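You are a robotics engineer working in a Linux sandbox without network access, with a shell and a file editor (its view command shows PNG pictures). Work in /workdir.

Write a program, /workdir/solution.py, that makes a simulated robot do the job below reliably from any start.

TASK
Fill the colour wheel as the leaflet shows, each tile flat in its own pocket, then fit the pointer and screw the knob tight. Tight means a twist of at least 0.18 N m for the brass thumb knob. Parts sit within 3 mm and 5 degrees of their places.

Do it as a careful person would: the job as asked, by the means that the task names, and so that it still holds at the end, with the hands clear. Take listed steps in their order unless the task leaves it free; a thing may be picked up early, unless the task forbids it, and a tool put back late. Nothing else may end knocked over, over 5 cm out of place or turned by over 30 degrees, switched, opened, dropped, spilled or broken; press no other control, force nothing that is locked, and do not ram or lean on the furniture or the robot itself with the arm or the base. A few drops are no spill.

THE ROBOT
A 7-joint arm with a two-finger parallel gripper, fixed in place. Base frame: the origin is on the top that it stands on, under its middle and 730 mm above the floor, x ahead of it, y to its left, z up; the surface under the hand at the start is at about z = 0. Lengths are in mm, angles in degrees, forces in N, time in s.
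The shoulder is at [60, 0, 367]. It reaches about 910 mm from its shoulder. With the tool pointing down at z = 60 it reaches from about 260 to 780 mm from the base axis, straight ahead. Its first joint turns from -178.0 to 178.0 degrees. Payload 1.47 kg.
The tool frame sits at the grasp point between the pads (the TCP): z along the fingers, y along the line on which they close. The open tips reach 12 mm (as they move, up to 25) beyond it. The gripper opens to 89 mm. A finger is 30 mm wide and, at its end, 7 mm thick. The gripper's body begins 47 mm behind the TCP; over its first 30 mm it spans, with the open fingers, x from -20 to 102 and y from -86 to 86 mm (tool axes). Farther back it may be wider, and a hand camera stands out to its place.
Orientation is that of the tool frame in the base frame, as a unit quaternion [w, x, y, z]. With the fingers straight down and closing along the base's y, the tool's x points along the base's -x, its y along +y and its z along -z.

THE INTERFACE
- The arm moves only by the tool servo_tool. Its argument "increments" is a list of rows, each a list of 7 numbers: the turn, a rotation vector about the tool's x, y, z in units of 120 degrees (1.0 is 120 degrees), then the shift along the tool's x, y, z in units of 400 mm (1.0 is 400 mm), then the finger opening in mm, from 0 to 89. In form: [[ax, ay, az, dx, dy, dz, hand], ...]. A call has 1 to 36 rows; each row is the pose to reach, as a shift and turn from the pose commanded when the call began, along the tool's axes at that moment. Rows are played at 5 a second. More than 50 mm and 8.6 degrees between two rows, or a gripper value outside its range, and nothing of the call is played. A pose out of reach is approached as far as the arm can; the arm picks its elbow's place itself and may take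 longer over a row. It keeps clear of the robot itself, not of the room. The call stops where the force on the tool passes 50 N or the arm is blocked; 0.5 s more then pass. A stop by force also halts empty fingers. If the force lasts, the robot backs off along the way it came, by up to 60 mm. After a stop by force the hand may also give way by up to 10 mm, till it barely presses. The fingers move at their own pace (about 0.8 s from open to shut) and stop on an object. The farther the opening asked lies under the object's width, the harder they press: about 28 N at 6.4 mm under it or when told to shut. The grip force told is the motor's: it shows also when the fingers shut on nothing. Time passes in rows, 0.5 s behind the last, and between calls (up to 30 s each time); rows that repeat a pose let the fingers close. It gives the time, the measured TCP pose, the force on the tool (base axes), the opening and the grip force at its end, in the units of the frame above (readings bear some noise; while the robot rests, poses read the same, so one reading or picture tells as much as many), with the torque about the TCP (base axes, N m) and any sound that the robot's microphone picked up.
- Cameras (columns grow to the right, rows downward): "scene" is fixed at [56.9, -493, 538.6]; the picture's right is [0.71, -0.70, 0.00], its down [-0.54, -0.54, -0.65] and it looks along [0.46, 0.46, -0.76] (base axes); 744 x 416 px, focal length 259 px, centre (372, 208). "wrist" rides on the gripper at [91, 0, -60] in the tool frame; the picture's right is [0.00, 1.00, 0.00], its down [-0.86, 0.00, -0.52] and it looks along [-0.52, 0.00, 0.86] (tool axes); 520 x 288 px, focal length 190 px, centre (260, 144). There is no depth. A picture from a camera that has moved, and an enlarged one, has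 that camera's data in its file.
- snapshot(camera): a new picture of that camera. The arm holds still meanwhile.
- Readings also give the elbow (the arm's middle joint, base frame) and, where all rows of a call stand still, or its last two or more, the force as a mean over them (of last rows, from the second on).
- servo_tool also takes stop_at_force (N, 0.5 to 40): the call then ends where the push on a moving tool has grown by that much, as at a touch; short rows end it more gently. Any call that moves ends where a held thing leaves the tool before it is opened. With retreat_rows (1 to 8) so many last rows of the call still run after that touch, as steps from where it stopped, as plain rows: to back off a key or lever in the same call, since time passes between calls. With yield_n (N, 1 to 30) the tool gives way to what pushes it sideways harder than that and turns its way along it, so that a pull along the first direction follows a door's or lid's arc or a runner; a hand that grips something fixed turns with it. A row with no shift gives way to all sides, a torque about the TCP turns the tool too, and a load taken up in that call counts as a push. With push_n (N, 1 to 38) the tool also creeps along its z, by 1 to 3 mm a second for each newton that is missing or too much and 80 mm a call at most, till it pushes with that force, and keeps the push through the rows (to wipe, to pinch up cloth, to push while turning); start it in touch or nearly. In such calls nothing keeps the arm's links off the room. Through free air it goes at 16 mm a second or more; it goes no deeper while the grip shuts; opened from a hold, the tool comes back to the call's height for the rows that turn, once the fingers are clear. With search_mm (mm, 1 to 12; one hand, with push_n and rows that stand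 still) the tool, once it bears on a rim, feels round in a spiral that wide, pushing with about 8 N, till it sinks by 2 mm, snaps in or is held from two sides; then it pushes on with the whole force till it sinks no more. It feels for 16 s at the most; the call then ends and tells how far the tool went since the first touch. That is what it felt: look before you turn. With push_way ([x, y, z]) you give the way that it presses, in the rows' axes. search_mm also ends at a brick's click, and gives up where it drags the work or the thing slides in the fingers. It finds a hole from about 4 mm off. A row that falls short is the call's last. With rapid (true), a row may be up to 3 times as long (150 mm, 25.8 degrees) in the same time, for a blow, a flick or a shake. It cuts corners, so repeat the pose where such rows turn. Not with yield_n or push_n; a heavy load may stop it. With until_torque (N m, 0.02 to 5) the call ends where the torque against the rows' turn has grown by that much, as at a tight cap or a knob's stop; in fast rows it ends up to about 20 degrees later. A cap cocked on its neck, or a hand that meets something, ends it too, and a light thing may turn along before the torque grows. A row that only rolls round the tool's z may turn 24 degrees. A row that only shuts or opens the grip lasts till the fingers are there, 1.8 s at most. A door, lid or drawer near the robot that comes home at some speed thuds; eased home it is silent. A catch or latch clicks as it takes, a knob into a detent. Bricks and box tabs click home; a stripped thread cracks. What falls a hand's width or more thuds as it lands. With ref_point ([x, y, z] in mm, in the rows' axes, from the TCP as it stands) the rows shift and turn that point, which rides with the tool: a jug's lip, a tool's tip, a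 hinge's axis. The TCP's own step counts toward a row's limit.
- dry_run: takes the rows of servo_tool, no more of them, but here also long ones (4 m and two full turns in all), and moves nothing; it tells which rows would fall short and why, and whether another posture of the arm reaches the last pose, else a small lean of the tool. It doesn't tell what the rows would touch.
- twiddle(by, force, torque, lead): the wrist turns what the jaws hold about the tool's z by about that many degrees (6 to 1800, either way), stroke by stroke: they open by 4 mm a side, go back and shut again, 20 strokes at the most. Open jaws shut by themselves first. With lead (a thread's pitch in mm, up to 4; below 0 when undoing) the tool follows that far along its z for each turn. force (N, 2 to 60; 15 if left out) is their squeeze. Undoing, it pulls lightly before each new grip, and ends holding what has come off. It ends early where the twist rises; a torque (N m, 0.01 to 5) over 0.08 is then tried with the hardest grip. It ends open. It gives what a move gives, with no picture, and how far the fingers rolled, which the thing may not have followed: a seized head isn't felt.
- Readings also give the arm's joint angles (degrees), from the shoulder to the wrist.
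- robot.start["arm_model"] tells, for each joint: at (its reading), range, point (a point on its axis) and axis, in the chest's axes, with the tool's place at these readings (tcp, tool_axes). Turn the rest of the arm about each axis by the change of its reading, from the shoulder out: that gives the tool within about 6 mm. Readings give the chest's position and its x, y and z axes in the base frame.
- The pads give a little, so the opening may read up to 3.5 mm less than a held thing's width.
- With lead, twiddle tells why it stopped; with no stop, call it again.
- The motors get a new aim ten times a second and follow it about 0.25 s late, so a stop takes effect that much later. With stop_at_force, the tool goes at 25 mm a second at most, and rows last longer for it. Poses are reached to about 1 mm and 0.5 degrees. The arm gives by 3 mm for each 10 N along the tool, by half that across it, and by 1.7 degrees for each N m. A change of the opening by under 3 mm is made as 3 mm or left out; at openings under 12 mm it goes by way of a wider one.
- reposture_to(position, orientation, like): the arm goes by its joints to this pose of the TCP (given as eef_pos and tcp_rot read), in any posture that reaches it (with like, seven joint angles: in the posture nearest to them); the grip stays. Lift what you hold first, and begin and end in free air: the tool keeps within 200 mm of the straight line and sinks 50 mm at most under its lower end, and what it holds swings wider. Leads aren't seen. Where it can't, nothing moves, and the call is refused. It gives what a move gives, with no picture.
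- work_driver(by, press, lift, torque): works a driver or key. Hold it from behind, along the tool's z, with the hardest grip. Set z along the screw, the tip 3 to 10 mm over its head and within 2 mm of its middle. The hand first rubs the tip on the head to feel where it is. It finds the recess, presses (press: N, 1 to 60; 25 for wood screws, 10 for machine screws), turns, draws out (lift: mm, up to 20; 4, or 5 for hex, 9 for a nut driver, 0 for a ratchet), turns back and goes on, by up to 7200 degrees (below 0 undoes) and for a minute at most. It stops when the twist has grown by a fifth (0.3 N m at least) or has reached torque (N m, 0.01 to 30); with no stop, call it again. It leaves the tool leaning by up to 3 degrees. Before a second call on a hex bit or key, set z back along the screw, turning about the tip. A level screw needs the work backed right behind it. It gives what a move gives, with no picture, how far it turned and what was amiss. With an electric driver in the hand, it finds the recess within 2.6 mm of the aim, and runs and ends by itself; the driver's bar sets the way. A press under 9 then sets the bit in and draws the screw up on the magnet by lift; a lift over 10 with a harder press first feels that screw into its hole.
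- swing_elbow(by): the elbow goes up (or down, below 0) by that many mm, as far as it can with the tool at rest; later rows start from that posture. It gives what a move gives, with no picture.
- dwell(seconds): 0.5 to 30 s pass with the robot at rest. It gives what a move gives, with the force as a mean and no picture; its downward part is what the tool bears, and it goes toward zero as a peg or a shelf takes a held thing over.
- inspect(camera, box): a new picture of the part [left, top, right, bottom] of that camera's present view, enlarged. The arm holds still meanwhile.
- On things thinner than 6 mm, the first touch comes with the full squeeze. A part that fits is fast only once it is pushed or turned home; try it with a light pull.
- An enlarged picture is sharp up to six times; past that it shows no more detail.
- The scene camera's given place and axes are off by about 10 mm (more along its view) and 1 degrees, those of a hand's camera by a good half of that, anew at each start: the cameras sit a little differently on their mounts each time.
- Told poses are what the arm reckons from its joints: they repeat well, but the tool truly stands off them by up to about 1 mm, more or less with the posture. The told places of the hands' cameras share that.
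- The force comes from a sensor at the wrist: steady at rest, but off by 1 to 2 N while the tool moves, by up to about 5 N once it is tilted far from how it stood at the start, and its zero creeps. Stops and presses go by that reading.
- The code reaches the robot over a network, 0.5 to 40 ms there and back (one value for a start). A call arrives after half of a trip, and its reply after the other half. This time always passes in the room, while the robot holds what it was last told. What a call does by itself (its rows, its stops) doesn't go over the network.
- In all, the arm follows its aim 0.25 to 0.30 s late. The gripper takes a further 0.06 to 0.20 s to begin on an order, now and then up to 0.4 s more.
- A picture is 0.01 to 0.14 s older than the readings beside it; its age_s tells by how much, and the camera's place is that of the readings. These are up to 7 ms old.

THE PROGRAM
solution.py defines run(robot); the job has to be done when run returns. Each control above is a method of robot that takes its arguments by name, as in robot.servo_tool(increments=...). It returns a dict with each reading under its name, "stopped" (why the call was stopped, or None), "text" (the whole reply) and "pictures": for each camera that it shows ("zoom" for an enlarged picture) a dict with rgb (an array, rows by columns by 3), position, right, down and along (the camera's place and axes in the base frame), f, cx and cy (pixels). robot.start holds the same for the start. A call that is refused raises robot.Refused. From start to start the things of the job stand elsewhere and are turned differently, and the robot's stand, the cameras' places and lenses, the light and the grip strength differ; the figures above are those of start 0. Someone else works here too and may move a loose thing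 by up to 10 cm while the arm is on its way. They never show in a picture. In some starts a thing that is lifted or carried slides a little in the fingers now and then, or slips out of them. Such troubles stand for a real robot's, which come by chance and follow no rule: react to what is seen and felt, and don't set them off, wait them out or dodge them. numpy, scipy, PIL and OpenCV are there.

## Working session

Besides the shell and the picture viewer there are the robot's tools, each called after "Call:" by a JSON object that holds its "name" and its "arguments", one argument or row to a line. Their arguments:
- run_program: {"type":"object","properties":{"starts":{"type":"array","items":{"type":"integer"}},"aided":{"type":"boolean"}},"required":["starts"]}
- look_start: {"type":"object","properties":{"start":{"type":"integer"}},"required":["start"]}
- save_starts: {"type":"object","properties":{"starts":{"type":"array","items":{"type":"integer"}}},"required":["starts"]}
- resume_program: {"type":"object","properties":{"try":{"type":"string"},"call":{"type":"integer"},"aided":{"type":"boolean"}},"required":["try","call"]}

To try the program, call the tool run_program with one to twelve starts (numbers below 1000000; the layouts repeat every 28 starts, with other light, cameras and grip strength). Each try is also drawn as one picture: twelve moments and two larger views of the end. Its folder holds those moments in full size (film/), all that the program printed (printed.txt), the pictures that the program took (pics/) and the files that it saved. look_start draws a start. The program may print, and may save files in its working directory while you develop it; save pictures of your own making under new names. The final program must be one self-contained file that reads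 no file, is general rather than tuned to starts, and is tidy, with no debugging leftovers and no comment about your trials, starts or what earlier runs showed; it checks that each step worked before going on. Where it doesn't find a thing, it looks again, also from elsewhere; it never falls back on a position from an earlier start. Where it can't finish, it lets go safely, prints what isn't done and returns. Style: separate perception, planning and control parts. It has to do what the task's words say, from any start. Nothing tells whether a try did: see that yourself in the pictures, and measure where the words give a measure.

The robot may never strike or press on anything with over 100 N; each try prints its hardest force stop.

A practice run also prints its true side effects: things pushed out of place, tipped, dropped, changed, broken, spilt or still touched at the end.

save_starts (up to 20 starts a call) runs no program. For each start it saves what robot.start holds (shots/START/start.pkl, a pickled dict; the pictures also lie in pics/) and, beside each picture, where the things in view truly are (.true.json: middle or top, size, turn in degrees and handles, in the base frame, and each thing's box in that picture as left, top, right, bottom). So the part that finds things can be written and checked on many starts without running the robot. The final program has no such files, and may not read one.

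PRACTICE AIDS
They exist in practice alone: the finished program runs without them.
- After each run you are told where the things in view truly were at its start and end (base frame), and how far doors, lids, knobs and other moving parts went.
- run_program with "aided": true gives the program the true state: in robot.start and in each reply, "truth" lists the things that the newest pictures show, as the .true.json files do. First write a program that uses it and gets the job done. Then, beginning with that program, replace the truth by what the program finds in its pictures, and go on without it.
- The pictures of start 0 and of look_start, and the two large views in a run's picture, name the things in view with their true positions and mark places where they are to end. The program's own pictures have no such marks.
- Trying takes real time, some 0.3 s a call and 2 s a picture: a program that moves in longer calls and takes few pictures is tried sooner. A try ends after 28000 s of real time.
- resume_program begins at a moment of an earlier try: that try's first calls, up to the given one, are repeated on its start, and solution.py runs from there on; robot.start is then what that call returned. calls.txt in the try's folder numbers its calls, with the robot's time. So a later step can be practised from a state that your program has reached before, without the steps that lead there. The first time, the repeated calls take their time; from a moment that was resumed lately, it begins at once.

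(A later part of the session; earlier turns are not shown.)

```bash
cd /workdir/dev; cat src/60_job.py
```

```text
# ======================================================================================
# The job
# ======================================================================================

ATTEMPTS = 12
# Places to look at, in the mat's frame, and from how far: along its middle, then round its edge.
SURVEY = [(-420, 0, 380), (-140, 0, 380), (140, 0, 380), (420, 0, 380), (380, 170, 300), (500, -150, 300),
          (250, -200, 300), (0, -190, 300), (-250, -200, 300), (-500, -150, 300), (-380, 170, 300)]
WIND_UP = 80.0             # how far the wrist is turned back before it screws the knob down
TIGHT = 0.2                # the twist, in N m, that the knob has to stand
NIPPED_UP = 0.28           # the twist that it is given if the pads hold


def close_view(name):
    """From how far a part is viewed closely, and how many mm the picture's height spans."""
    return (260.0, 270.0) if name == "pointer" else (180.0, 140.0)


class Job:
    def __init__(self, robot):
        self.arm = Arm(robot.start)
        self.hand, self.planner = Hand(robot, self.arm), Planner(self.arm)
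        self.site = self.load = self.left_at = None
        self.tried_grips, self.tried_sights = [], []
        self.tight = False

    # ---- Getting about and looking

    def spheres(self, opening=None):
        spheres = hand_spheres(opening or max(self.hand.opening, 14.0))
        if self.load is None:
            return spheres
        corners = apply(self.load.held, np.vstack(convex_pieces(self.load.name)))
        return np.vstack([spheres, np.c_[corners, np.ones(len(corners))]])

    def untwist(self):
        """Takes the tool, unturned, to the open space above the table, and there the arm into its plain posture."""
        hand = self.hand
        polar = self.arm.to_polar(hand.aim[None])
        polar[0] = np.clip(polar[0, 0], -80, 70), 390, 300, np.clip(-hand.joints[6], -90, 90), 0, 0
        goal = self.arm.from_polar(polar)[0]
        hand.play(steps_between(hand.aim, shift(z=max(CRUISE_HEIGHT + 70 - hand.aim[2, 3], 0)) @ hand.aim))
        hand.play(steps_between(hand.aim, pose(hand.aim[:3, :3], goal[:3, 3])))
        if hand.tool[2, 3] > CRUISE_HEIGHT + 40:
            hand.straighten(goal)

    def travel(self, goal, opening=None, without=None):
        """Follows a clear route, and undoes any twist that the arm takes on where there is room for that."""
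        hand, spheres = self.hand, self.spheres(opening)
        solids = self.site.solids(without or (self.load and self.load.name))
        if hand.stalled or hand.twist > 45 or abs(hand.joints[6]) > 165:
            self.untwist()
        hand.follow(self.planner.route(hand.aim, goal, spheres, solids), opening)
        if 25 < hand.twist < 60 and (apply(goal, spheres[:, :3])[:, 2] - spheres[:, 3]).min() > 75:
            hand.straighten(goal)

    def look_at(self, target, distance, height=None, slant=0.0, others=(), twist=None):
        """Takes the hand camera to where it shows the target, and a picture this many mm high."""
        opening = None if self.load else (WIDEST_OPENING if height is None else 60.0)
        twist = self.arm.to_polar(self.hand.aim[None])[0, 3] if twist is None else twist
        goal = self.planner.viewpoint(self.hand.mount, target, distance, slant, others, twist,
                                      self.spheres(opening), self.site.solids())
        self.travel(goal, opening)
        return self.hand.look(None if height is None else target, height)

    def on_mat(self, x, y):
        return apply(self.site.mat, (x, y, 0))

    # ---- The survey

    def take_bearings(self):
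        """Finds the wheel and the mat from afar, and raises the arm into its working posture."""
        scene = self.hand.look_from_scene()
        polar = self.arm.to_polar(self.hand.tool[None])
        polar[0, 1:3] = 360, 340
        self.hand.move(pose(self.hand.tool[:3, :3], self.arm.from_polar(polar)[0, :3, 3]), WIDEST_OPENING)
        polar[0, 3] = np.copysign(90, polar[0, 3])
        self.hand.straighten(self.arm.from_polar(polar)[0])
        for look in (lambda: scene, self.hand.look_from_scene, self.hand.look):
            view = look()
            wheel = find_wheel(view)
            if wheel is not None:
                self.site = Site(laid_flat(wheel, MAT_TOP), find_mat([view], wheel))
                return
        raise Setback("the wheel is not in sight")

    def calibrate(self):
        """Views the wheel from several poses to learn how the hand camera sits; returns the views."""
        site, views, guesses = self.site, [], []
        self.hand.mount_error = np.eye(4)
        side = np.copysign(1, self.arm.to_polar(self.hand.aim[None])[0, 3])
        for offset, distance, twist in ((0, 300, 90), (50, 200, 45), (0, 260, 0), (-50, 200, -45), (0, 300, -90)):
            target = apply(site.wheel, (0, 0, WALL_TOP)) + offset * site.mat[:3, 0]
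            view = self.look_at(target, distance, twist=side * twist)
            wheel = find_wheel(view)
            if wheel is not None:
                views, guesses, site.wheel = views + [view], guesses + [wheel], laid_flat(wheel, MAT_TOP)
        if len(views) < 4:
            raise Setback("the wheel showed in too few views")
        mount_error, wheel, shares = calibrate_mount(views, guesses)
        if min(shares) < 0.7:
            raise Setback("the views of the wheel disagree")
        self.hand.mount_error, site.wheel = mount_error, wheel
        for view in views:
            view.camera = view.camera @ mount_error
        return views

    def survey(self):
        self.take_bearings()
        site, views = self.site, self.calibrate()
        site.mat = find_mat(views, site.wheel)
        site.leaflet, site.palette = find_leaflet(views, site.mat), Palette(views, site.mat)
        for view in views[::2]:
            site.note(view)
        self.look_round()

    def glance(self, target, distance=300):
        """Notes what lies round the target, if the camera can be brought there."""
        try:
            self.site.note(self.look_at(target, distance))
        except Setback as setback:
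            print(f"a place was out of view: {setback}")

    def look_round(self):
        for x, y, distance in SURVEY:
            self.glance(self.on_mat(x, y), distance)

    # ---- Finding things again

    def relocate_wheel(self):
        site = self.site
        last = apply(site.wheel, (0, 0, WALL_TOP))
        for target, slant in ((last, 0), (last, 25), (self.on_mat(-120, 0), 0), (self.on_mat(120, 0), 0)):
            view = self.clear_of_parts(self.look_at(target, 330, slant=slant))
            wheel = find_wheel(view, site.fitted)
            if wheel is not None:
                site.wheel, _ = refine_wheel(view, laid_flat(wheel, MAT_TOP), site.fitted, (6, 4, 2))
                return
        raise Setback("the wheel is not in sight")

    def clear_of_parts(self, view):
        """The view without the held part and what stands up from the wheel, which hide its walls."""
        if self.load:
            view = view.without(convex_pieces(self.load.name), view.tool @ self.load.held)
        upright = [prism(ring(PILLAR_RADIUS), WALL_TOP, PILLAR_TOP), prism(ring(STUD_RADIUS), PILLAR_TOP, STUD_TOP)]
        for name in self.site.fitted:
            upright += [apply(seat_of(name), piece) for piece in convex_pieces(name)[name in TILE_COLOURS:]]
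        return view.without(upright, self.site.wheel)

    def track_wheel(self, view, reaches):
        """The wheel's pose as this close view has it, or None if it is not where it was."""
        wheel, share = refine_wheel(self.clear_of_parts(view), self.site.wheel, self.site.fitted,
                                    reaches, (5, 5, 0.5, 0.2, 0.2, 3))
        if share < 0.5:
            return None
        self.site.wheel = laid_flat(wheel, MAT_TOP)
        return wheel

    def find(self, name):
        """A close sighting of a loose part: where it was last seen or let go, near there, or anywhere."""
        site, known = self.site, self.site.loose().get(name)
        places, in_vain = [self.left_at] + ([known.blob.place] if known else []), []
        for place in places + [self.on_mat(x, y) for x, y, _ in SURVEY]:
            if place is not None:
                self.glance(place)
            known = site.loose().get(name)
            if known is not None:
                view = self.look_at(known.blob.place, *close_view(name), 20 * (len(in_vain) > 1), in_vain[1:][-2:])
                site.forget(known.blob.place)
                site.note(view)
                seen = site.loose().get(name)
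                if seen is not None and seen.blob.view is view:
                    self.left_at = None
                    return seen
                in_vain.append(view.eye - known.blob.place)
        raise Setback(f"the {name} is not in sight")

    def pointer_on_stud(self):
        """The pose of the pointer if it was let go on the stud and is there, however turned; else None."""
        if self.left_at is None or norm(self.left_at[:2] - self.site.wheel[:2, 3]) > 30:
            return None
        self.relocate_wheel()
        seat = self.site.wheel @ seat_of("pointer")
        view = self.look_at(seat[:3, 3], *close_view("pointer"))
        guesses = sorted((seat @ turn(z=spin) for spin in range(0, 180, 3)), key=lambda at: blade_contrast(view, at))
        part, share = max((refine_seated("pointer", view, self.site.palette, guess) for guess in guesses[-12:]),
                          key=lambda fit: fit[1])
        return laid_flat(part, seat[2, 3]) if share > least_agreement("pointer") else None

    def measure(self, name):
        """The pose of a loose part, from views on as many sides as it takes to be sure of it."""
        if name == "pointer" and (part := self.pointer_on_stud()) is not None:
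            return part
        blobs = [self.find(name).blob]
        place, part, share = blobs[0].place, None, 0.0
        above = blobs[0].view.eye - place
        for sides, slant in enumerate((45, 45, 45) if name == "knob" else (35, 35, 25), 1):
            view = self.look_at(place, *close_view(name), slant, [above] + self.tried_sights[-3:])
            self.tried_sights.append(view.eye - place)
            blob = best_blob_near(name, view, self.site.palette, self.site.wheel, place, name in self.site.dropped)
            blobs += [blob] if blob else []
            if len(blobs) > 1 and (sides == 3 or (blob and name != "knob")):
                part, share = measure_part(name, blobs, self.site.palette)
                if share > 0.85:
                    break
        if share < least_agreement(name):
            self.look_round()
            raise Setback(f"what looks like the {name} does not have its outline")
        return settled(name, part)

    # ---- Picking up and setting down

    def pick(self, name):
        site, hand, handle = self.site, self.hand, handle_of(name)
        part = self.measure(name)
        spins = {"pointer": (0, 180), "knob": range(0, 360, 45) if tilt_of(part) < 1 else ()}.get(name, (0,))
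        seats = [site.wheel @ seat_of(name) @ turn(z=spin) for spin in spins]
        grip, seat = self.planner.choose_grip(name, part, seats, site.solids(name), self.tried_grips)
        self.tried_grips.append(part @ grip.pose)
        self.travel(part @ grip.pose @ shift(z=-BACK_OFF), grip.opening, without=name)
        view = hand.look(apply(part, (0, 0, handle.height / 2)), 160 if name == "pointer" else 110)
        edge_on = is_toppled(name, part)
        spread = (0.1, 0.1, 1, 0.1, 0.1, 0.1) if edge_on else (3, 3, 0.2, 0.3, 0.3, 4)
        part, share = refine_lying(name, [view], site.palette, part, spread)
        if share < least_agreement(name) / (2 if edge_on else 1):
            raise Setback(f"the {name} is no longer where it was")
        if hand.feel(part @ grip.pose) and apart(hand.tool, part @ grip.pose)[0] > 2.5:
            raise Setback(f"the fingers met something on their way to the {name}")
        hand.set_opening(0.0)
        tips = shift(z=finger_tip(grip.width))
        missed_by = apply(inv(hand.tool) @ part @ grip.pose, tips[:3, 3]) - tips[:3, 3]
        held = shift(*missed_by * (1, 0, 1)) @ tips @ turn(*grip.swing) @ inv(grip.pose @ tips)
        self.load = Load(name, grip, held, None if seat is None else inv(site.wheel) @ seat)
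        if not self.still_holds():
            raise Setback(f"the fingers shut to {hand.opening} mm on the {name}")
        site.forget(apply(part, (0, 0, handle.height / 2)))
        if name == "pointer" and not site.pointer_rests:
            site.pointer_rests = [block(laid_flat(part, MAT_TOP), (-70, 70), (-15, 15), (0, 8))]

    def still_holds(self):
        width = self.load.grip.width
        return 0.9 * width - 3 < self.hand.opening < width + 4.5

    def check_load(self, view):
        """Measures how the load sits in the fingers, which may have changed on the way.

        The knob mirrors the fingers, so its outline cannot follow a large slide; then it is taken anew.
        """
        load, palette = self.load, self.site.palette
        held, share = refine_held(load.name, view, palette, load.held)
        if share < 0.8 and load.name != "knob":
            slid, slid_share = refine_held(load.name, view, palette, load.held, looseness=4)
            if slid_share > share + 0.05:
                held, share = slid, slid_share
        if share > 0.5:
            load.held = held
        elif load.name != "knob" or (share < 0.25 and len(self.tried_grips) < 4):
            load.seat = None
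            raise Setback(f"it is unclear how the {load.name} sits in the fingers")

    def let_go(self):
        """Opens the fingers a little and draws the hand back along them."""
        if self.load is not None:
            self.site.dropped.append(self.load.name)
            self.left_at = np.r_[(self.hand.tool @ self.load.held)[:2, 3], MAT_TOP]
        self.load = None
        self.hand.set_opening(min(max(self.hand.opening, 14.0) + FINGER_GAP, WIDEST_OPENING))
        self.hand.settle()
        self.hand.withdraw(22)
        self.hand.withdraw(30, max(self.hand.opening, 60.0))

    def set_down(self):
        """Stands the load on a free patch of the mat."""
        site, hand, load = self.site, self.hand, self.load
        rest = self.planner.choose_rest(load, hand.tool[:3, 3], site.mat, site.solids(load.name))
        self.travel(shift(z=BACK_OFF) @ rest @ inv(load.held))
        if not hand.feel(shift(z=5) @ rest @ inv(load.held)):
            hand.feel(shift(z=-8) @ rest @ inv(load.held), speed=5.0, force=3.0)
        if (hand.tool @ load.held)[2, 3] > rest[2, 3] + 15:
            self.glance(rest[:3, 3])
            raise Setback(f"the {load.name} met something on its way down")
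        self.let_go()

    # ---- Fitting

    def tool_at_seat(self, wheel, height):
        """The tool pose that holds the load this high over its seat."""
        return wheel @ shift(z=height) @ self.load.seat @ inv(self.load.held)

    def height_over_seat(self, wheel):
        return (inv(wheel @ self.load.seat) @ self.hand.tool @ self.load.held)[2, 3]

    def sight_seat(self, span, reaches):
        """Measures the load and the wheel in one picture; returns the wheel's pose, or None."""
        view = self.hand.look(apply(self.hand.tool @ self.load.held, (0, 0, -span / 20)), span)
        self.check_load(view)
        return self.track_wheel(view, reaches)

    def bring_over_seat(self):
        """Carries the load to just above the pocket or the stud, wherever the wheel stands by then."""
        hand, load = self.hand, self.load
        low = handle_of(load.name).entry + 6
        high = max(CRUISE_HEIGHT + 2 - MAT_TOP - load.seat[2, 3], low + 8)
        for _ in range(3):
            self.travel(self.tool_at_seat(self.site.wheel, high))
            wheel = self.sight_seat(190, (8, 5, 3, 1.5))
            if wheel is not None:
                hand.move(self.tool_at_seat(wheel, high))
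                if hand.feel(self.tool_at_seat(wheel, low), speed=25.0):
                    raise Setback(f"the {load.name} met something above its seat")
                return
            self.relocate_wheel()
        raise Setback("the wheel does not stay in place")

    def touch_down(self):
        """Lines the load up by sight and lowers it to a light touch; returns the wheel's pose."""
        hand, name = self.hand, self.load.name
        entry = handle_of(name).entry
        wheel = self.sight_seat(170 if name == "pointer" else 110, (7, 4, 2, 1.2))
        if wheel is None:
            raise Setback("the wheel has moved")
        hand.move(self.tool_at_seat(wheel, entry + 4))
        hand.feel(self.tool_at_seat(wheel, -1.5), speed=4.0, force=3.0)
        return wheel

    def lift_off(self, wheel, touched_at):
        """Raises a load that stayed on the edge; an early touch shows that it slid down in the fingers."""
        load, entry = self.load, handle_of(self.load.name).entry
        if touched_at > entry + 0.5:
            sight = (load.held - self.hand.mount)[:3, 3]
            load.held = shift(*sight * (entry - touched_at) / (self.hand.tool[2, :3] @ sight)) @ load.held
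        self.hand.move(shift(z=max(entry + 5 - self.height_over_seat(wheel), 4)) @ self.hand.aim)

    def insert(self):
        """Works a tile into its pocket, or the pointer or the knob on to the stud.

        A part that sinks only a little under a push has slid or swung in the fingers. A tile that
        will not go in is left on the wall, where it either drops in or is taken anew.
        """
        name, handle = self.load.name, handle_of(self.load.name)
        self.bring_over_seat()
        for tries_left in (2, 1, 0):
            wheel = self.touch_down()
            touched_at = height = self.height_over_seat(wheel)
            for radius in (0.0, 0.8, 1.6, 2.4):
                if height > handle.inside and (sank := self.hand.press(radius)) > 1.8:
                    height -= sank
            on_wall = name in TILE_COLOURS and touched_at < handle.entry + (0.5 if tries_left else 3)
            if height <= handle.inside or on_wall:
                return
            self.lift_off(wheel, touched_at)
        self.load.seat = None
        raise Setback(f"the {name} does not go in")

    def start_thread(self):
        """Gives the knob its first turns, until a light pull shows that the thread holds it."""
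        hand = self.hand
        for _ in range(3):
            hand.twiddle(180, TIGHT)
            hand.set_opening(0.0)
            at_rest = hand.aim
            if not self.still_holds():
                raise Setback("the knob came off the stud")
            if hand.feel(shift(z=4) @ at_rest, speed=3.0):
                return
            hand.feel(shift(z=-1.5) @ at_rest, speed=3.0, force=3.0)
        self.load.seat = None
        raise Setback("the knob does not take the thread")

    def reach_for_knob(self):
        """Puts the open fingers round the knob on the stud, wherever the wheel stands by then."""
        hand, upright = self.hand, next(handle_grips("knob"))

        def grip():
            knob = self.site.wheel @ seat_of("knob") @ shift(z=2.5)
            spin = bearing(knob[:2, 3] - self.arm.shoulder[:2]) + WIND_UP
            return shift(*knob[:3, 3]) @ turn(z=spin) @ upright.pose

        for _ in range(3):
            self.travel(grip() @ shift(z=-BACK_OFF), upright.opening)
            if self.track_wheel(hand.look(self.site.wheel[:3, 3], 230), (8, 5, 3, 1.5)) is not None:
                hand.move(grip() @ shift(z=-25))
                if hand.feel(grip()):
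                    raise Setback("the fingers met something on their way to the knob")
                return
            self.relocate_wheel()
        raise Setback("the wheel does not stay in place")

    def tighten(self):
        """Screws the knob down, lining the hand up anew every few turns, then nips it up and tries it."""
        hand = self.hand
        for _ in range(5):
            self.reach_for_knob()
            if hand.twiddle(900, TIGHT):
                hand.twiddle(90, NIPPED_UP)
                self.tight = hand.twiddle(30, TIGHT)
            self.let_go()
            if self.tight:
                return
        raise Setback("the knob does not get tight")

    def sits_right(self, name, view):
        """Whether a view shows the part in its place, given that the wheel is where it was."""
        site = self.site
        site.fitted.append(name)
        wheel = self.track_wheel(view, (4, 2, 1.2))
        site.fitted.pop()
        if wheel is None:
            return False
        for upper in {"pointer", "knob"} & set(site.fitted):
            if PARTS.index(upper) > PARTS.index(name):
                view = view.without(convex_pieces(upper), wheel @ seat_of(upper))
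        return shows_seated(name, view, site.palette, wheel @ seat_of(name))

    def seat_middle(self, name):
        return apply(self.site.wheel @ seat_of(name), (0, 0, 8))

    def proves_seated(self, name):
        """Whether the part looks right in one of two close views."""
        for slant in (0, 15) if name in TILE_COLOURS else (40, 30):
            if self.sits_right(name, self.look_at(self.seat_middle(name), *close_view(name), slant)):
                return True
            self.relocate_wheel()
        return False

    def review(self):
        """Looks at all that was fitted once more, and counts what no longer sits right as not done."""
        self.relocate_wheel()
        doubtful = [name for name in tuple(self.site.fitted)
                    if not self.sits_right(name, self.hand.look(self.seat_middle(name), close_view(name)[1]))]
        for name in doubtful:
            if not self.proves_seated(name):
                self.site.fitted.remove(name)

    def fit(self, name):
        for _ in range(4):
            if self.load is None:
                self.pick(name)
            if self.load.seat is not None:
                break
            self.set_down()
        else:
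            raise Setback(f"no grip on the {name} serves to fit it")
        self.insert()
        if name == "knob":
            self.start_thread()
        self.let_go()
        if name != "knob" and not self.proves_seated(name):
            raise Setback(f"the {name} does not sit right")
        self.site.fitted.append(name)
        self.tried_grips, self.tried_sights, self.left_at = [], [], None

    # ---- The whole

    def recover(self):
        """Gets the hand free after a setback."""
        hand = self.hand
        if self.load is not None and not self.still_holds():
            self.let_go()
        elif hand.tool[2, 3] < CRUISE_HEIGHT + 20:
            hand.settle()
            if self.load is None:
                hand.withdraw(25)
            else:
                hand.play([shift(z=15) @ hand.aim])

    def persist(self, step, *arguments):
        for attempt in range(ATTEMPTS):
            try:
                if attempt:
                    self.recover()
                return step(*arguments)
            except Setback as setback:
                print(f"setback: {setback}")
        raise Setback("too many setbacks")

    def complete(self):
        self.persist(self.survey)
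        for _ in range(3):
            for name in TILE_COLOURS:
                if name not in self.site.fitted:
                    self.persist(self.fit, name)
            self.persist(self.review)
            if len(self.site.fitted) == len(TILE_COLOURS):
                break
        self.persist(self.fit, "pointer")
        self.persist(self.fit, "knob")
        self.persist(self.tighten)
        self.persist(self.review)

    def stand_clear(self):
        if self.load is not None:
            self.set_down()
        if self.site is not None:
            self.look_at(self.site.wheel[:3, 3], 330)


def run(robot):
    job = Job(robot)
    for step in (job.complete, lambda: job.persist(job.stand_clear)):
        try:
            step()
        except Setback as setback:
            print(f"giving up: {setback}")
    undone = (job.site.unfitted() if job.site else list(PARTS)) + ([] if job.tight else ["tightening"])
    print(f"not done: {', '.join(undone)}" if undone else "done: the wheel is full, the pointer on, the knob tight")
```

```bash
cd /workdir/dev; cat src/40_planning.py
```

```text
# ======================================================================================
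# Planning: reach and clearance
# ======================================================================================

DOWNWARD = turn(x=180)
ROW_SHIFT, ROW_TURN = 45.0, 8.0
CRUISE_HEIGHT = 100.0      # the hand and its load travel above this, and so above all loose things
BACK_OFF = 40.0            # the length of the straight way in to a grip and out of it
FINGER_GAP = 11.0          # the room beside each finger on the way in
NARROW_GAP = 3.5           # the same for a part that lies close to other things
TOOL_LEANS = (55, 45, 35, 20, 0)    # how far the tool may lean to set a part down, best first
REGRIP_COST = 45.0         # what it costs to set a part down and take it again


class Arm:
    """The arm's kinematics, for many poses at once."""

    def __init__(self, start):
        model = start["arm_model"]
        chest = pose(np.array(start["chest axes"]).T, start["chest position"])
        self.rest = np.array(model["at"])
        self.limits = np.array(model["range"])
        self.points = apply(chest, model["point"])
        self.axes = unit(np.array(model["axis"]) @ chest[:3, :3].T)
        self.tool = chest @ pose(np.array(model["tool_axes"]).T, model["tcp"])
        self.shoulder = self.points[0]

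    def forward(self, joints):
        """The tool's pose and each joint's point and axis."""
        rotation, offset = np.eye(3)[None], np.zeros((len(joints), 3))
        points, axes = [], []
        for angle, point, axis in zip(np.radians(joints - self.rest).T, self.points, self.axes):
            points.append(rotation @ point + offset)
            axes.append(np.broadcast_to(rotation @ axis, offset.shape))
            rotation = rotation @ Rotation.from_rotvec(angle[:, None] * axis).as_matrix()
            offset = points[-1] - rotation @ point
        moved = np.tile(np.eye(4), (len(joints), 1, 1))
        moved[:, :3, :3], moved[:, :3, 3] = rotation, offset
        return moved @ self.tool, np.stack(points, 1), np.stack(axes, 1)

    def inverse(self, tools):
        """Elbow-up joint angles for these poses, the joints' points, and which are reached."""
        polar = self.to_polar(tools)
        joints = np.tile([0.0, 20, 0, 120, 0, 40, 0], (len(tools), 1))
        joints[:, 0], joints[:, 6] = polar[:, 0], -polar[:, 3]
        upright = 1e-4 * np.array([0, 0, 1, 0, 0.5, 0, 0])
        for _ in range(30):
            reached, points, axes = self.forward(joints)
            turned = tools[:, :3, :3] @ reached[:, :3, :3].transpose(0, 2, 1)
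            error = np.c_[(tools - reached)[:, :3, 3] / 300, Rotation.from_matrix(turned).as_rotvec()]
            effect = np.concatenate([np.cross(axes, reached[:, None, :3, 3] - points) / 300, axes], 2)
            step = np.linalg.solve(effect @ effect.transpose(0, 2, 1) + np.diag(upright + 2e-3),
                                   effect @ error[..., None] - (upright * np.radians(joints))[..., None])
            step = np.degrees(step[..., 0])
            joints += step / np.maximum(1, np.abs(step).max(axis=1, keepdims=True) / 20)
            joints = np.clip(joints, self.limits[:, 0], self.limits[:, 1])
        return joints, points, norm(error, axis=1) < 0.004

    def strain(self, joints):
        """A cost that grows as the arm nears its limits, stretches out or twists."""
        base, _, roll, elbow, forearm, _, hand = np.abs(joints.T)
        return (np.maximum(base - 125, 0) + np.maximum(elbow - 172, 0) * 2 + np.maximum(38 - elbow, 0) * 2
                + np.maximum(-35 - joints[:, 1], 0) + np.maximum(8 - joints[:, 5], 0) * 0.8
                + np.maximum(hand - 110, 0) * 0.5 + hand * 0.02 + (roll + forearm) * 0.08)

    def to_polar(self, tools):
        """Bearing, radius and height about the shoulder, the hand's twist, and its lean."""
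        offsets = tools[:, :2, 3] - self.shoulder[:2]
        bearings = bearing(offsets.T)
        local = Rotation.from_euler("z", -bearings[:, None], degrees=True).as_matrix() @ tools[:, :3, :3]
        lean = unit(np.cross(-UP, local[:, :, 2])) * angle_between(-UP, local[:, :, 2])[:, None]
        upright = Rotation.from_rotvec(-lean, degrees=True).as_matrix() @ local
        return np.c_[bearings, norm(offsets, axis=1), tools[:, 2, 3],
                     bearing(upright[:, :, 0].T), lean[:, :2]]

    def from_polar(self, polar):
        around, radius, height, twist = polar[:, :4].T
        rotations = (Rotation.from_euler("z", around[:, None], degrees=True)
                     * Rotation.from_rotvec(np.c_[polar[:, 4:], 0 * around], degrees=True)
                     * Rotation.from_euler("z", twist[:, None], degrees=True))
        tools = np.tile(np.eye(4), (len(polar), 1, 1))
        tools[:, :3, :3] = rotations.as_matrix() @ DOWNWARD[:3, :3]
        tools[:, :3, 3] = np.c_[self.shoulder[0] + radius * np.cos(np.radians(around)),
                                self.shoulder[1] + radius * np.sin(np.radians(around)), height]
        return tools


@dataclass
class Solid:
    """A box about its pose whose sides are grown by a radius; with no width, a cylinder."""
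    pose: np.ndarray
    half: tuple
    radius: float = 0.0

    def distance(self, points):
        beyond = np.abs((points - self.pose[:3, 3]) @ self.pose[:3, :3]) - self.half
        sideways = (norm(np.maximum(beyond[..., :2], 0), axis=-1)
                    + np.minimum(beyond[..., :2].max(axis=-1), 0) - self.radius)
        return (np.hypot(np.maximum(sideways, 0), np.maximum(beyond[..., 2], 0))
                + np.minimum(np.maximum(sideways, beyond[..., 2]), 0))


def block(frame, xs, ys, zs):
    low, high = np.array([xs, ys, zs], float).T
    return Solid(frame @ shift(*(low + high) / 2), tuple((high - low) / 2))


def cylinder(frame, radius, bottom, top):
    return Solid(frame @ shift(z=(bottom + top) / 2), (0, 0, (top - bottom) / 2), radius)


TABLE = block(np.eye(4), (-2000, 2000), (-2000, 2000), (-100, 0))
COLUMN = cylinder(shift(60, 0), 78, 100, 440)       # the arm keeps its own links clear of this
ROBOT_STAND = [COLUMN, block(np.eye(4), (-140, 140), (-135, 225), (70, 104)), cylinder(np.eye(4), 112, 0, 75),
               cylinder(shift(-100, 190), 50, 100, 1000)]


def wheel_solids(wheel):
    return [cylinder(wheel, WHEEL_RADIUS, 0, WALL_TOP), cylinder(wheel, PILLAR_RADIUS, 0, PILLAR_TOP),
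            cylinder(wheel, STUD_RADIUS, 0, STUD_TOP)]


def part_solids(name, placed, doubt=0.0):
    if name == "pointer":
        return [block(placed, (-BLADE_LENGTH, BLADE_LENGTH), (-7 - doubt, 7 + doubt), (0, BLADE_THICKNESS)),
                cylinder(placed, HUB_RADIUS + doubt, 0, HUB_HEIGHT)]
    if name == "knob":
        return [cylinder(placed, KNOB_RADIUS + doubt, 0, KNOB_HEIGHT)]
    return [cylinder(placed, 22 + doubt, 0, TILE_THICKNESS), cylinder(placed, PEG_RADIUS + doubt, 0, PEG_TOP)]


def leaflet_solid(leaflet, mat):
    """The leaflet with its stand; if it has not been seen, all the space where it may be."""
    if leaflet is None:
        return block(mat @ shift(0, MAT_SIZE[1] / 2 + 15, -MAT_TOP) @ turn(x=LEAFLET_LEAN),
                     (-290, 290), (0, LEAFLET_SIZE[1] + 25), (-250, 0))
    half = LEAFLET_SIZE[0] / 2 + 5
    return block(leaflet, (-half, half), (-10, LEAFLET_SIZE[1] + 5), (-250, 4))


def mat_solids(mat):
    """The mat, and the space well beyond it, where walls and other desk things may stand."""
    x, y = np.array(MAT_SIZE) / 2
    far, up = 2000, (-100, 2000)
    solids = [block(mat, (-x, x), (-y, y), (-MAT_TOP, 0)), block(mat, (-far, far), (y + 210, far), up)]
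    for end in (mat, mat @ np.diag([-1.0, 1, 1, 1])):
        solids += [block(end, (x + 260, far), (-far, far), up), block(end, (x + 80, far), (y + 90, far), (0, 200))]
    return solids


def steps_between(start, end, longest=ROW_SHIFT, widest=ROW_TURN):
    """Poses along the straight way from start to end, no more than one row apart."""
    step = difference(start, end)
    count = int(np.ceil(max(norm(step[:3]) / longest, norm(step[3:]) / widest, 1e-3)))
    return [start @ nudge(step * k / count) for k in range(1, count + 1)]


def sight_room(target, directions):
    """How far the lines of sight that leave a target in these directions pass from the robot's stand."""
    heights = np.array([90.0, 110, 160, 220, 300])[:, None, None] - target[2]
    points = target + directions * heights / np.maximum(directions[:, 2:], 0.2)
    return np.min([solid.distance(points) for solid in ROBOT_STAND], axis=(0, 1))


@dataclass
class Grip:
    """A tool pose in a part's frame, and the width that the pads meet there.

    The part swings by the turn given, in the tool frame, as they shut. A steady grip can fit it.
    """
    pose: np.ndarray
    width: float
    cost: float
    steady: bool = False
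    swing: tuple = (0, 0, 0)
    gap: float = FINGER_GAP

    @property
    def opening(self):
        return min(self.width + 2 * self.gap, WIDEST_OPENING)


def handle_grips(name):
    """The grips on a part's peg, hub or head, from all sides and at several pitches.

    The knob is also taken from below, for when it lies on its head.
    """
    handle = handle_of(name)
    spins = (0, 180) if name == "pointer" else range(0, 360, 10)
    pitches = (0, 15, -15, 30, -30) + {"pointer": (), "knob": (45, 60, 75, 90)}.get(name, (-38, 45, 60, 75))
    for pitch, spin in itertools.product(pitches, spins):
        sine, cosine = np.sin(np.radians(pitch)), np.cos(np.radians(pitch))
        depth = (handle.finger_room - (15 - 10 * abs(sine)) * abs(sine)) / cosine if pitch < 60 else 0.0
        tool = (shift(z=handle.height) @ turn(z=spin) @ DOWNWARD @ turn(y=pitch)
                @ shift(10 * sine, 0, max(depth, 6.0) - finger_tip(handle.width)))
        steady = abs(pitch) <= (0 if name == "knob" else 30)
        yield Grip(tool, handle.width, 0.4 * abs(pitch) + 3 * steady * max(abs(pitch) - 15, 0), steady)
        if name == "knob" and 30 <= pitch <= 60:
            yield Grip(shift(z=KNOB_HEIGHT) @ DOWNWARD @ tool, handle.width, 0.4 * (180 - pitch))


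def plate_grips(name):
    """The grips on a tile that lies on its peg or on an edge.

    Held by its two faces, it can be turned over. Held across its rim, it can at least be moved.
    """
    outline = plate_outline(name) + (0, 0, TILE_THICKNESS / 2)
    for point, skew, roll in itertools.product(sample_outline(outline, 8.0)[0], (0, 12, 24), (90, -90)):
        depth = min(norm(point[:2]) - PEG_RADIUS - 1.5, 13.0)
        tool = (shift(*point) @ turn(z=bearing(point)) @ shift(-depth) @ turn(y=skew - 90) @ turn(z=roll)
                @ shift(z=-finger_tip(TILE_THICKNESS)))
        yield Grip(tool, TILE_THICKNESS, skew + 13 - depth, swing=(skew * np.sign(roll), 0, 0))
    inner, (outer, side, _) = outline[:, 0].min(), outline.max(axis=0)
    spans = [(outline[outline[:, 1].argmax(), 0], 2 * side, 0), ((inner + outer) / 2, outer - inner, 90)]
    for (middle, width, spin), roll, pitch, depth in itertools.product(spans, (0, 180), range(0, 360, 15), (2, 8)):
        tool = (shift(middle, 0, TILE_THICKNESS / 2) @ turn(z=spin + roll) @ turn(y=pitch)
                @ shift(z=depth - finger_tip(width)))
        yield Grip(tool, width, 2 * REGRIP_COST - 3 * depth)


@dataclass
class Load:
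    """The part in the hand: its grip, its pose in the tool frame, and its seat in the wheel's frame."""
    name: str
    grip: Grip
    held: np.ndarray
    seat: np.ndarray = None


class Planner:
    """Chooses poses and routes that the arm reaches and that keep clear of the given solids."""

    def __init__(self, arm):
        self.arm = arm

    def assess(self, tools, spheres, solids):
        """For each tool pose: the room between each solid and the spheres or the arm, and the strain."""
        joints, points, reached = self.arm.inverse(tools)
        centres = spheres[:, :3] @ tools[:, :3, :3].transpose(0, 2, 1) + tools[:, None, :3, 3]
        shoulder, elbow, wrist = points[:, 1], points[:, 3], points[:, 4]
        links = [(shoulder + 3 * elbow) / 4, elbow, (elbow + wrist) / 2, (elbow + 3 * wrist) / 4, wrist, points[:, 6]]
        centres = np.concatenate([centres, np.stack(links, 1)], 1)
        radii = np.r_[spheres[:, 3], 70, 90, 55, 55, 55, 55]
        rooms = np.stack([solid.distance(centres) - radii for solid in solids], 1)
        rooms[:, [solid is COLUMN for solid in solids], len(spheres):] = np.inf
        return rooms.min(axis=2), np.where(reached, self.arm.strain(joints), np.inf)

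    def viewpoint(self, mount, target, distance, slant, others, twist, spheres, solids):
        """A tool pose that shows the target above the fingers.

        The line of sight is about slant off the vertical and keeps away from the other directions.
        """
        sight = (mount @ turn(x=12))[:3, 2]
        leans = [(0, 0)] + [point[:2] for lean in (12, 24, 36, 48) for point in ring(lean, count=8)]
        offset = np.asarray(target[:2]) - self.arm.shoulder[:2]
        polar = np.array([(bearing(offset), 1, 0, spin, *lean)
                          for spin in np.arange(-120, 121, 15) for lean in leans])
        costs, poses = [], []
        for scale in (1.0, 1.3, 1.7):
            tools = self.arm.from_polar(polar)
            backwards = -tools[:, :3, :3] @ sight
            tools[:, :3, 3] = target + backwards * distance * scale - tools[:, :3, :3] @ mount[:3, 3]
            crowding = sum(np.maximum(slant + 5 - angle_between(backwards, other), 0) for other in others)
            poses.append(tools)
            costs.append(np.abs(angle_between(backwards, UP) - slant) + 2 * crowding
                         + 2 * np.maximum(35 - sight_room(target, backwards), 0)
                         + 0.5 * norm(polar[:, 4:], axis=1) + 40 * (scale - 1)
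                         + 0.15 * np.abs(self.arm.to_polar(tools)[:, 3] - twist))
        poses, costs = np.concatenate(poses), np.concatenate(costs)
        best, best_cost = None, np.inf
        for batch in np.array_split(np.argsort(costs), 20):
            if costs[batch[0]] >= best_cost:
                break
            rooms, strain = self.assess(poses[batch], spheres, solids)
            totals = np.where(rooms.min(axis=1) > 15, costs[batch] + strain, np.inf)
            if totals.min() < best_cost:
                best, best_cost = poses[batch[totals.argmin()]], totals.min()
        if best is None:
            raise Setback(f"no pose to look at {np.round(target)} from")
        return best

    def work_cost(self, tools, opening, solids, rise=5):
        """What it costs to work at each of these poses, drawn back from it, and raised above it."""
        stations = np.concatenate([tools, tools @ shift(z=-BACK_OFF), shift(z=rise) @ tools])
        rooms, strain = self.assess(stations, hand_spheres(opening), solids)
        costs = np.where(rooms.min(axis=1) > 1, strain + np.maximum(10 - rooms, 0).sum(axis=1), np.inf)
        return costs.reshape(3, -1).max(axis=0)

    def choose_grip(self, name, part, seats, solids, tried, gap=FINGER_GAP):
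        """The best grip on a part, and the seat it serves: None if it needs a second grip.

        Tool poses that were tried before are shunned, and make one more regrip less welcome.
        """
        grips = plate_grips(name) if is_toppled(name, part) else handle_grips(name)
        grips = [replace(grip, gap=gap) for grip in grips if (part @ grip.pose)[2, 2] < -0.3]
        if not grips:
            raise Setback(f"the {name} lies upside down")
        poses, openings, picking, steady = (np.array([getattr(grip, field) for grip in grips])
                                            for field in ("pose", "opening", "cost", "steady"))
        tools = part @ poses
        for opening in set(openings):
            picking[openings == opening] += self.work_cost(tools[openings == opening], opening, solids)
        for tool in tried:
            if norm(tool[:3, 3] - part[:3, 3]) < 60:
                picking += 0.4 * np.maximum(50 - angle_between(tools[:, :3, 0], tool[:3, 0]), 0)
        if not np.isfinite(picking).any():
            if gap > NARROW_GAP:
                return self.choose_grip(name, part, seats, solids, tried, NARROW_GAP)
            raise Setback(f"no grip on the {name} is in reach")
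        placing = np.full((len(seats) + 1, len(grips)), np.inf)
        placing[-1] = REGRIP_COST * (10 if name == "pointer" else 1 + len(tried))
        for row, seat in enumerate(seats if steady.any() else ()):
            placing[row, steady] = self.work_cost(seat @ poses[steady], grips[0].width + FINGER_GAP, solids, rise=70)
        seat, grip = np.unravel_index((picking + placing).argmin(), placing.shape)
        return grips[grip], (*seats, None)[seat]

    def choose_rest(self, load, near, mat, solids):
        """A pose on a free patch of the mat where a load can be set down and taken again.

        It stands as upright there as the grip allows.
        """
        corners, fingers = np.vstack(convex_pieces(load.name)), load.held[2, :3]
        axis = unit(np.cross(fingers, -UP - 0.01 * load.held[0, :3]))
        standing = [solid for solid in solids if solid.pose[2, 3] > MAT_TOP]
        for tool_lean in TOOL_LEANS:
            lean = turn(*axis * max(angle_between(fingers, -UP) - tool_lean, 0))
            lean = shift(z=-apply(lean, corners)[:, 2].min()) @ lean
            reach = norm(corners[:, :2], axis=1).max() + (12 if tilt_of(lean) < 1 else 40)
            spots = level_grid((0, 0), 420, 20, 0).reshape(-1, 3)
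            spots = apply(mat, spots[(np.abs(spots[:, :2]) < np.array(MAT_SIZE) / 2 - reach).all(axis=1)])
            room = np.min([solid.distance(spots + 5 * UP) for solid in standing], axis=0)
            radius = norm(spots[:, :2] - self.arm.shoulder[:2], axis=1)
            costs = (3 * np.maximum(reach - room, 0) + 0.2 * np.maximum(np.abs(radius - 450) - 130, 0)
                     + 0.01 * norm(spots - near, axis=1))
            choices = list(itertools.product(np.argsort(costs)[:25], range(0, 360, 30)))
            rests = np.array([shift(*spots[spot]) @ turn(z=spin) @ lean for spot, spin in choices])
            totals = self.work_cost(rests @ inv(load.held), load.grip.opening, solids)
            if np.isfinite(totals).any():
                return rests[np.argmin(totals + [costs[spot] for spot, _ in choices])]
        raise Setback(f"no place to set the {load.name} down")

    def route(self, start, goal, spheres, solids):
        """The rows of a short way from start to goal, at cruising height and clear of the solids."""
        first, last = self.arm.to_polar(np.array([start, goal]))
        cruise = CRUISE_HEIGHT + max((spheres[:, 3] - spheres[:, :3] @ end[2, :3]).max() for end in (start, goal))
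        top = max(first[2], last[2], cruise)
        heights = sorted({cruise, top, top + 40, top + 100, max(top, 340)})
        shapes = itertools.product(heights, (0, 0.5, 1), (0, 80, -80), (0, 70))
        routes = [self.trace(first, last, *shape) for shape in shapes]
        lengths = [np.r_[0, np.cumsum(norm(np.diff(route[:, :3, 3], axis=0), axis=1))] for route in routes]
        effort = [length[-1] + 3 * route[:, 2, 3].max() for length, route in zip(lengths, routes)]
        best, least_lack = None, 8.0
        for index in np.argsort(effort, kind="stable"):
            route, length = routes[index], lengths[index][:, None]
            rooms, strain = self.assess(route, spheres, solids)
            wanted = np.minimum(rooms[0] + 0.1 * length, rooms[-1] + 0.1 * (length[-1] - length))
            lack = np.max(np.minimum(wanted, 12) - 2 - rooms) if np.isfinite(strain[1:]).all() else np.inf
            if lack < least_lack:
                best, least_lack = route, lack
            if lack <= 0:
                break
        if best is None:
            raise Setback(f"no clear way to {np.round(goal[:3, 3])}")
        return self.thin_out(best)

    def trace(self, first, last, height, curve, bow, stand_off):
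        """Close poses that rise to a height, cross over and come down.

        The crossing is straight at curve 0 and goes round the arm's base at 1, bowed outwards by bow.
        An end near the base is left or reached from stand_off farther out.
        """
        lifted, arrived = first.copy(), last.copy()
        for end in (lifted, arrived):
            end[1] += stand_off * (end[1] < 330)
            end[2] = max(end[2], height)
        ends = self.arm.from_polar(np.array([lifted, arrived]))
        count = int(max(apart(*ends)[0] / 12, np.abs(arrived - lifted)[[0, 3, 4, 5]].sum() / 2.5)) + 2
        part = np.linspace(0, 1, count)[:, None]
        across = lifted + (arrived - lifted) * part
        straight = self.arm.to_polar(ends[0] + (ends[1] - ends[0]) * part[..., None])
        straight[:, 0] = np.unwrap(straight[:, 0], period=360)
        if abs(straight[-1, 0] - arrived[0]) > 180:
            curve = 1
        across[:, :2] = curve * across[:, :2] + (1 - curve) * straight[:, :2]
        across[:, 1] += bow * np.sin(np.pi * part[:, 0]) * min(1, count / 15)
        rise = np.linspace(first, lifted, int(norm(lifted - first) / 12) + 2)
        fall = np.linspace(arrived, last, int(norm(last - arrived) / 12) + 2)
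        return self.arm.from_polar(np.vstack([rise, across, fall]))

    @staticmethod
    def thin_out(route):
        """Keeps poses a row apart, and the doubled ones that mark the corners."""
        rows = [route[0]]
        for here, onward in zip(route[1:], route[2:]):
            distance, angle = apart(rows[-1], onward)
            corner = max(apart(here, onward)) < 1e-3 and max(apart(rows[-1], here)) > 1e-3
            if distance > ROW_SHIFT or angle > ROW_TURN or corner:
                rows += [here] * (2 if corner else 1)
        return rows[1:] + [route[-1]]
```

```bash
cd /workdir/runs; grep -n -B8 -A8 "blocked" 033_start124/trace.txt | cut -c1-240; echo ----; grep -n -B8 -A8 "met something" 033_start129/trace.txt | cut -c1-240; echo ---;  grep -n -B10 -A10 "does not sit right" 033_start123/trace.txt | cut -c1-240
```

```text
161-313 t606  let go
162-316 t610  wheel [0.13 0.12 0.33 0.26 0.09 0.13] 0.99
163-316 t610  seated blue violet [-0.01 -0.03  0.19  0.45 -0.46 -0.53] 0.99
164-316 t610 FITTED blue violet
165-320 t617 measure blue tint 2 [180.86  59.97  12.24] yaw 11.95 tilt 0.36 1.00
166-320 t617  grip blue tint w 14.00 swing 0 pitch 15.00 [ 26. 137.  51.  -4.   1.  15.] [ 53. 373.  73.  78. -15.   3.]
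167-322 t622  pre [-0.28  0.19 -0.    0.08  0.09 -0.04] 1.00
168-324 t627  picked 13.70 [ 0.4 -0.8  0.6]
169:325 t628 PRINT setback: a move ended early: stopped in row 1: the arm was blocked (arm near the robot's body); the commanded pose is now the measured one
170-330 t636  untwist [ 27.2 -13.4  -0.8 135.6  -0.1  58.    9. ]
171-332 t641  held 1 [-1.01 -0.07  0.47  0.01 -0.05  0.33] 0.76
172-332 t641  held 4 [-0.64 -0.18  2.08 -0.41  2.31  0.09] 0.98
173-332 t641  wheel [-0.1  -0.39  0.37  0.03  0.    0.11] 0.94
174-335 t645  held 1 [ 0.08  0.02  0.05 -0.03  0.17 -0.04] 0.99
175-335 t645  wheel [ 0.12  0.05  0.41  0.01  0.05 -0.12] 0.86
176-337 t650  touch blue tint [-0.12 -0.44 -0.59 -0.19  0.11  0.14] 13.70
177-341 t654  let go
----
160-309 t607  press 2.40 0.20
161-313 t612  let go
162-316 t616  wheel [ 0.32 -0.37  0.44  0.2   0.08  0.08] 0.99
163-316 t616  seated blue violet [-0.27  0.26 -0.29  0.04 -0.16 -0.24] 1.00
164-316 t616 FITTED blue violet
165-335 t652 measure blue tint 2 [ 135.58 -129.85   11.37] yaw -32.94 tilt 0.30 0.91
166-335 t652  grip blue tint w 14.00 swing 0 pitch 15.00 [-60. 152.  51.  17.  -4.  14.] [ -7. 320.  73.  72. -14.   5.]
167-337 t658  pre [-0.15 -0.27 -0.03  0.13  0.14  0.31] 0.83
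168:338 t661 PRINT setback: the fingers met something on their way to the blue tint
169-345 t675  untwist [-53.  -13.7  -0.3 136.1  -0.2  57.3  90.2]
170-365 t711 measure blue tint 2 [ 135.9  -130.31   23.2 ] yaw -33.12 tilt 172.14 0.25
171-368 t721 measure blue tint 3 [ 135.26 -129.87   21.11] yaw -33.07 tilt 179.13 0.42
172-370 t727 measure blue tint 4 [ 135.28 -129.85   11.3 ] yaw -32.97 tilt 0.46 0.88
173-370 t727  grip blue tint w 14.00 swing 0 pitch 15.00 [-60. 152.  51.  17.  -4.  14.] [ -7. 320.  73.  72. -14.   5.]
174-372 t735  pre [ 0.31 -0.26  0.    0.14  0.19  0.19] 0.82
175-374 t739  picked 13.40 [ 2.1  0.2 -0.1]
176-376 t747  held 1 [-0.03 -0.12  0.06  0.01  0.04  0.36] 0.92
---
299-518 t937  press 0.00 3.20
300-520 t941  press 0.80 10.80
301-522 t946  press 1.60 10.10
302-526 t950  let go
303-528 t953  wheel [ 0.47  0.75  0.14  0.17 -0.17 -0.02] 0.94
304-528 t953  seated pointer [ 0.03  0.43  0.11 -0.23  0.06 -5.73] 0.70
305-530 t955  wheel [-0.02 -0.12  0.    0.    0.    0.02] 0.90
306-532 t959  wheel [ 0.33  0.58  0.05  0.2  -0.1  -0.  ] 0.98
307-532 t959  seated pointer [-0.11  0.37  0.05 -0.29 -0.32 -5.56] 0.74
308-534 t961  wheel [-0.01 -0.14  0.    0.   -0.    0.05] 0.91
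309:534 t961 PRINT setback: the pointer does not sit right
310-536 t965  wheel [-0.01 -0.14  0.    0.   -0.    0.05] 0.91
311-538 t969  seated pointer [ 0.68  0.8   0.03 -0.14 -0.47 -1.18] 0.13
312-538 t969  seated pointer [1.87 0.9  0.06 0.52 0.68 2.59] 0.23
313-538 t969  seated pointer [ 2.29 -0.45 -0.08 -0.72 -0.48 -1.11] 0.18
314-538 t969  seated pointer [ 1.39 -0.32 -0.1   0.42  0.35  2.2 ] 0.25
315-538 t969  seated pointer [ 2.16 -0.48 -0.27 -0.28 -0.19  1.06] 0.19
316-538 t969  seated pointer [ 1.08 -0.36  0.06  0.55  0.17 -0.06] 0.27
317-538 t969  seated pointer [-2.19  1.69 -0.15  1.15 -0.01 -1.8 ] 0.23
318-538 t969  seated pointer [ 1.69 -0.89  0.09 -0.71  0.27 -2.42] 0.29
319-538 t969  seated pointer [ 2.11 -0.95 -0.17 -0.14  0.43 -2.02] 0.26
```

```bash
cd /workdir/dev; cat logs.py | head -40; cat src/50_control.py; cat build.py
```

```text
import pickle,glob,sys,json,re
sys.path.insert(0,'/workdir/dev')
from sol import *
np.set_printoptions(precision=2,suppress=True,linewidth=170)
def load(run):
    d=glob.glob(f'/workdir/runs/*{run}')[-1] if not run.startswith('/') else run
    L=pickle.load(open(d+'/log.pkl','rb'));N=pickle.load(open(d+'/notes.pkl','rb'))
    for n,k,r in L:
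        for p in (r.get('pictures') or {}).values(): p['rgb']=cv2.imdecode(p['rgb'],1)
    return L,N
def tool_of(r): return pose(Rotation.from_quat(np.roll(r['tcp_rot'],-1)).as_matrix(),r['eef_pos'])
def views_of(L,err,tm=None):
    st=L[0][2];tm=inv(tool_of(st))@camera_pose(st['pictures']['wrist']) if tm is None else tm;out={};op=89
    for i,(n,k,r) in enumerate(L):
        op=r.get('opening',op)
        if 'eef_pos' in r: T=tool_of(r)
        if i and r.get('pictures'):
            p=list(r['pictures'].values())[0];c=camera_pose(p)
            out[i]=View(p,c) if k.get('camera')=='scene' else View(p,T@tm@err,T,op)
    return out
def bgr(v,sc=1):
    im=v.rgb[...,::-1].astype('u1').copy()
    return im if sc==1 else cv2.resize(im,None,fx=sc,fy=sc,interpolation=cv2.INTER_CUBIC)
def mont(ims,cols,f='/workdir/dev/a.png'):
    h,w=ims[0].shape[:2];ims=[cv2.resize(i if i.ndim==3 else cv2.cvtColor(i,cv2.COLOR_GRAY2BGR),(w,h),interpolation=cv2.INTER_AREA) for i in ims]
    while len(ims)%cols: ims.append(np.zeros_like(ims[0]))
    cv2.imwrite(f,np.vstack([np.hstack(ims[i:i+cols]) for i in range(0,len(ims),cols)]))
def truth(s):
    T={}
    for c in ('scene','wrist'):
        for t in json.load(open(f'/workdir/shots/{s%28}/pics/000_{c}.true.json'))['things']: T[t['name'].removesuffix(' tile')]=t
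    return T
def dots(im,v,P,col=(0,255,0),sc=1,r=0.8):
    for u in (v.project(P)+.5)*sc-.5:
        if abs(u).max()<1e4: cv2.circle(im,(int(u[0]*16),int(u[1]*16)),int(r*16),col,-1,cv2.LINE_AA,4)
    return im
def full(run):
    L,N=load(run);err=[n for n in N if n['kind']=='mount'][-1]['mount_error'];V=views_of(L,err);s=[n for n in N if n['kind']=='site'][-1]
    pal=Palette.__new__(Palette);pal.mat=s['mat'];pal.gains=s['gains'];return L,N,V,pal
def recal(run):
# ======================================================================================
# Control
# ======================================================================================

GIVE = 0.3                 # how far the arm gives for each newton along the tool


class Hand:
    """Moves the tool, works the fingers and takes pictures."""

    def __init__(self, robot, arm):
        self.robot, self.arm = robot, arm
        self.read(robot.start)
        self.aim, self.asked_opening, self.stalled = self.tool, self.opening, None
        self.lens = robot.start["pictures"]["wrist"]
        self.told_mount = inv(self.tool) @ camera_pose(self.lens)
        self.mount_error = np.eye(4)

    @property
    def mount(self):
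        return self.told_mount @ self.mount_error

    @property
    def twist(self):
        """How far the upper arm and the wrist are turned away from the plain posture."""
        plain = self.arm.inverse(self.tool[None])[0][0]
        return max(abs(self.joints - plain) * (0, 0, 1, 0, 0.6, 0.6, 0.5))

    def read(self, reply):
        rotation = Rotation.from_quat(np.roll(reply["tcp_rot"], -1))
        self.tool = pose(rotation.as_matrix(), reply["eef_pos"])
        self.opening, self.joints = reply["opening"], np.array(reply["joint angles"])
        self.force, self.torque = np.array(reply["wrist_force"]), np.array(reply["wrist_torque"])
        return reply

    def rows(self, poses):
        steps = [difference(self.aim, target) for target in poses]
        return [[*(step[3:] / 120).tolist(), *(step[:3] / 400).tolist(), float(self.asked_opening)]
                for step in steps]

    def play(self, poses, **options):
        """Plays the poses as rows, in as many calls as needed; returns why it stopped, if it did."""
        while poses:
            near = itertools.takewhile(lambda target: apart(self.aim, target)[1] < 160, poses[:36])
            count = len(list(near))
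            reply = self.read(self.robot.servo_tool(increments=self.rows(poses[:count]), **options))
            self.aim, poses = poses[count - 1], poses[count:]
            distance, angle = apart(self.aim, self.tool)
            if reply["stopped"] or distance > 4 or angle > 2.5:
                self.aim = self.tool
                return reply["stopped"] or "fell short"
        self.aim = self.aim @ nudge(0.25 * difference(self.aim, self.tool))
        return None

    def follow(self, poses, opening=None):
        """Moves through free air and comes to rest."""
        self.asked_opening = self.asked_opening if opening is None else opening
        self.stalled = self.play(poses + poses[-1:])
        if self.stalled:
            raise Setback(f"a move ended early: {self.stalled}")

    def move(self, goal, opening=None):
        self.follow(steps_between(self.aim, goal), opening)

    def feel(self, goal, speed=20.0, force=4.0):
        """Moves towards the goal at so many mm a second; returns whether something was touched."""
        return self.play(steps_between(self.aim, goal, longest=speed / 5), stop_at_force=force) is not None

    def set_opening(self, opening):
        self.asked_opening = opening
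        self.play([self.aim] * 3)

    def settle(self, rise=0.3):
        """Draws back by this much along the fingers and takes the pose reached as the new aim."""
        self.read(self.robot.servo_tool(increments=self.rows([self.aim @ shift(z=-rise)] * 3)))
        self.aim = self.tool

    def withdraw(self, distance, opening=None):
        """Draws back along the fingers as far as the arm can."""
        self.asked_opening = self.asked_opening if opening is None else opening
        self.play(steps_between(self.aim, self.aim @ shift(z=-distance)))

    def press(self, radius, force=6.0):
        """Pushes a load down, feeling round on a circle of this radius; returns how far it sank."""
        height = self.tool[2, 3]
        circle = [self.aim @ shift(*point) for point in ring(radius, count=int(8 * radius) + 2, last=360)]
        self.read(self.robot.servo_tool(increments=self.rows([self.aim, *circle, self.aim]), push_n=force))
        self.settle(GIVE * force)
        return height - self.tool[2, 3]

    def twiddle(self, angle, torque):
        """Turns a knob stroke by stroke until it resists with this torque; returns whether it does."""
        reply = self.read(self.robot.twiddle(by=angle, force=20, torque=torque, lead=THREAD_PITCH))
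        self.asked_opening = self.opening
        self.settle()
        return "rose to the torque" in reply["text"]

    def straighten(self, goal=None):
        """Brings the arm into its plain elbow-up posture, with the tool at goal or where it is."""
        goal = self.tool if goal is None else goal
        joints = self.arm.inverse(goal[None])[0][0]
        try:
            reply = self.read(self.robot.reposture_to(
                position=goal[:3, 3].tolist(), like=joints.tolist(),
                orientation=np.roll(Rotation.from_matrix(goal[:3, :3]).as_quat(), 1).tolist()))
        except self.robot.Refused:
            return
        self.aim = self.tool if reply["stopped"] else goal

    def look(self, target=None, height=None):
        """A view from the hand camera, enlarged to show this many mm about the target if given."""
        if target is None:
            picture = self.robot.snapshot(camera="wrist")["pictures"]["wrist"]
        else:
            lens = self.lens
            size = np.array(lens["rgb"].shape[1::-1])
            local = apply(inv(self.tool @ self.mount), target)
            middle = lens["f"] * local[:2] / local[2] + (lens["cx"], lens["cy"])
            half = size / 2 * np.clip(lens["f"] * height / local[2] / size[1], 1 / 6, 1)
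            middle = np.clip(middle, half, size - half)
            box = np.round(np.r_[middle - half, middle + half]).astype(int).tolist()
            picture = self.robot.inspect(camera="wrist", box=box)["pictures"]["zoom"]
        return View(picture, self.tool @ self.mount, self.tool, self.opening)

    def look_from_scene(self):
        picture = self.robot.snapshot(camera="scene")["pictures"]["scene"]
        return View(picture, camera_pose(picture))


import glob,sys
# build.py [extra files...]  -> solution.py ; dev/sol.py always holds the plain program
src=''.join(open(f).read() for f in sorted(glob.glob('/workdir/dev/src/*.py'))).rstrip()+'\n'
open('/workdir/dev/sol.py','w').write(src)
if len(sys.argv)>1:
    extra=[] if sys.argv[1]=='final' else sys.argv[1:]
    open('/workdir/solution.py','w').write(src+''.join('\n\n'+open('/workdir/dev/'+f).read() for f in extra))
print(src.count('\n'),'lines')
```

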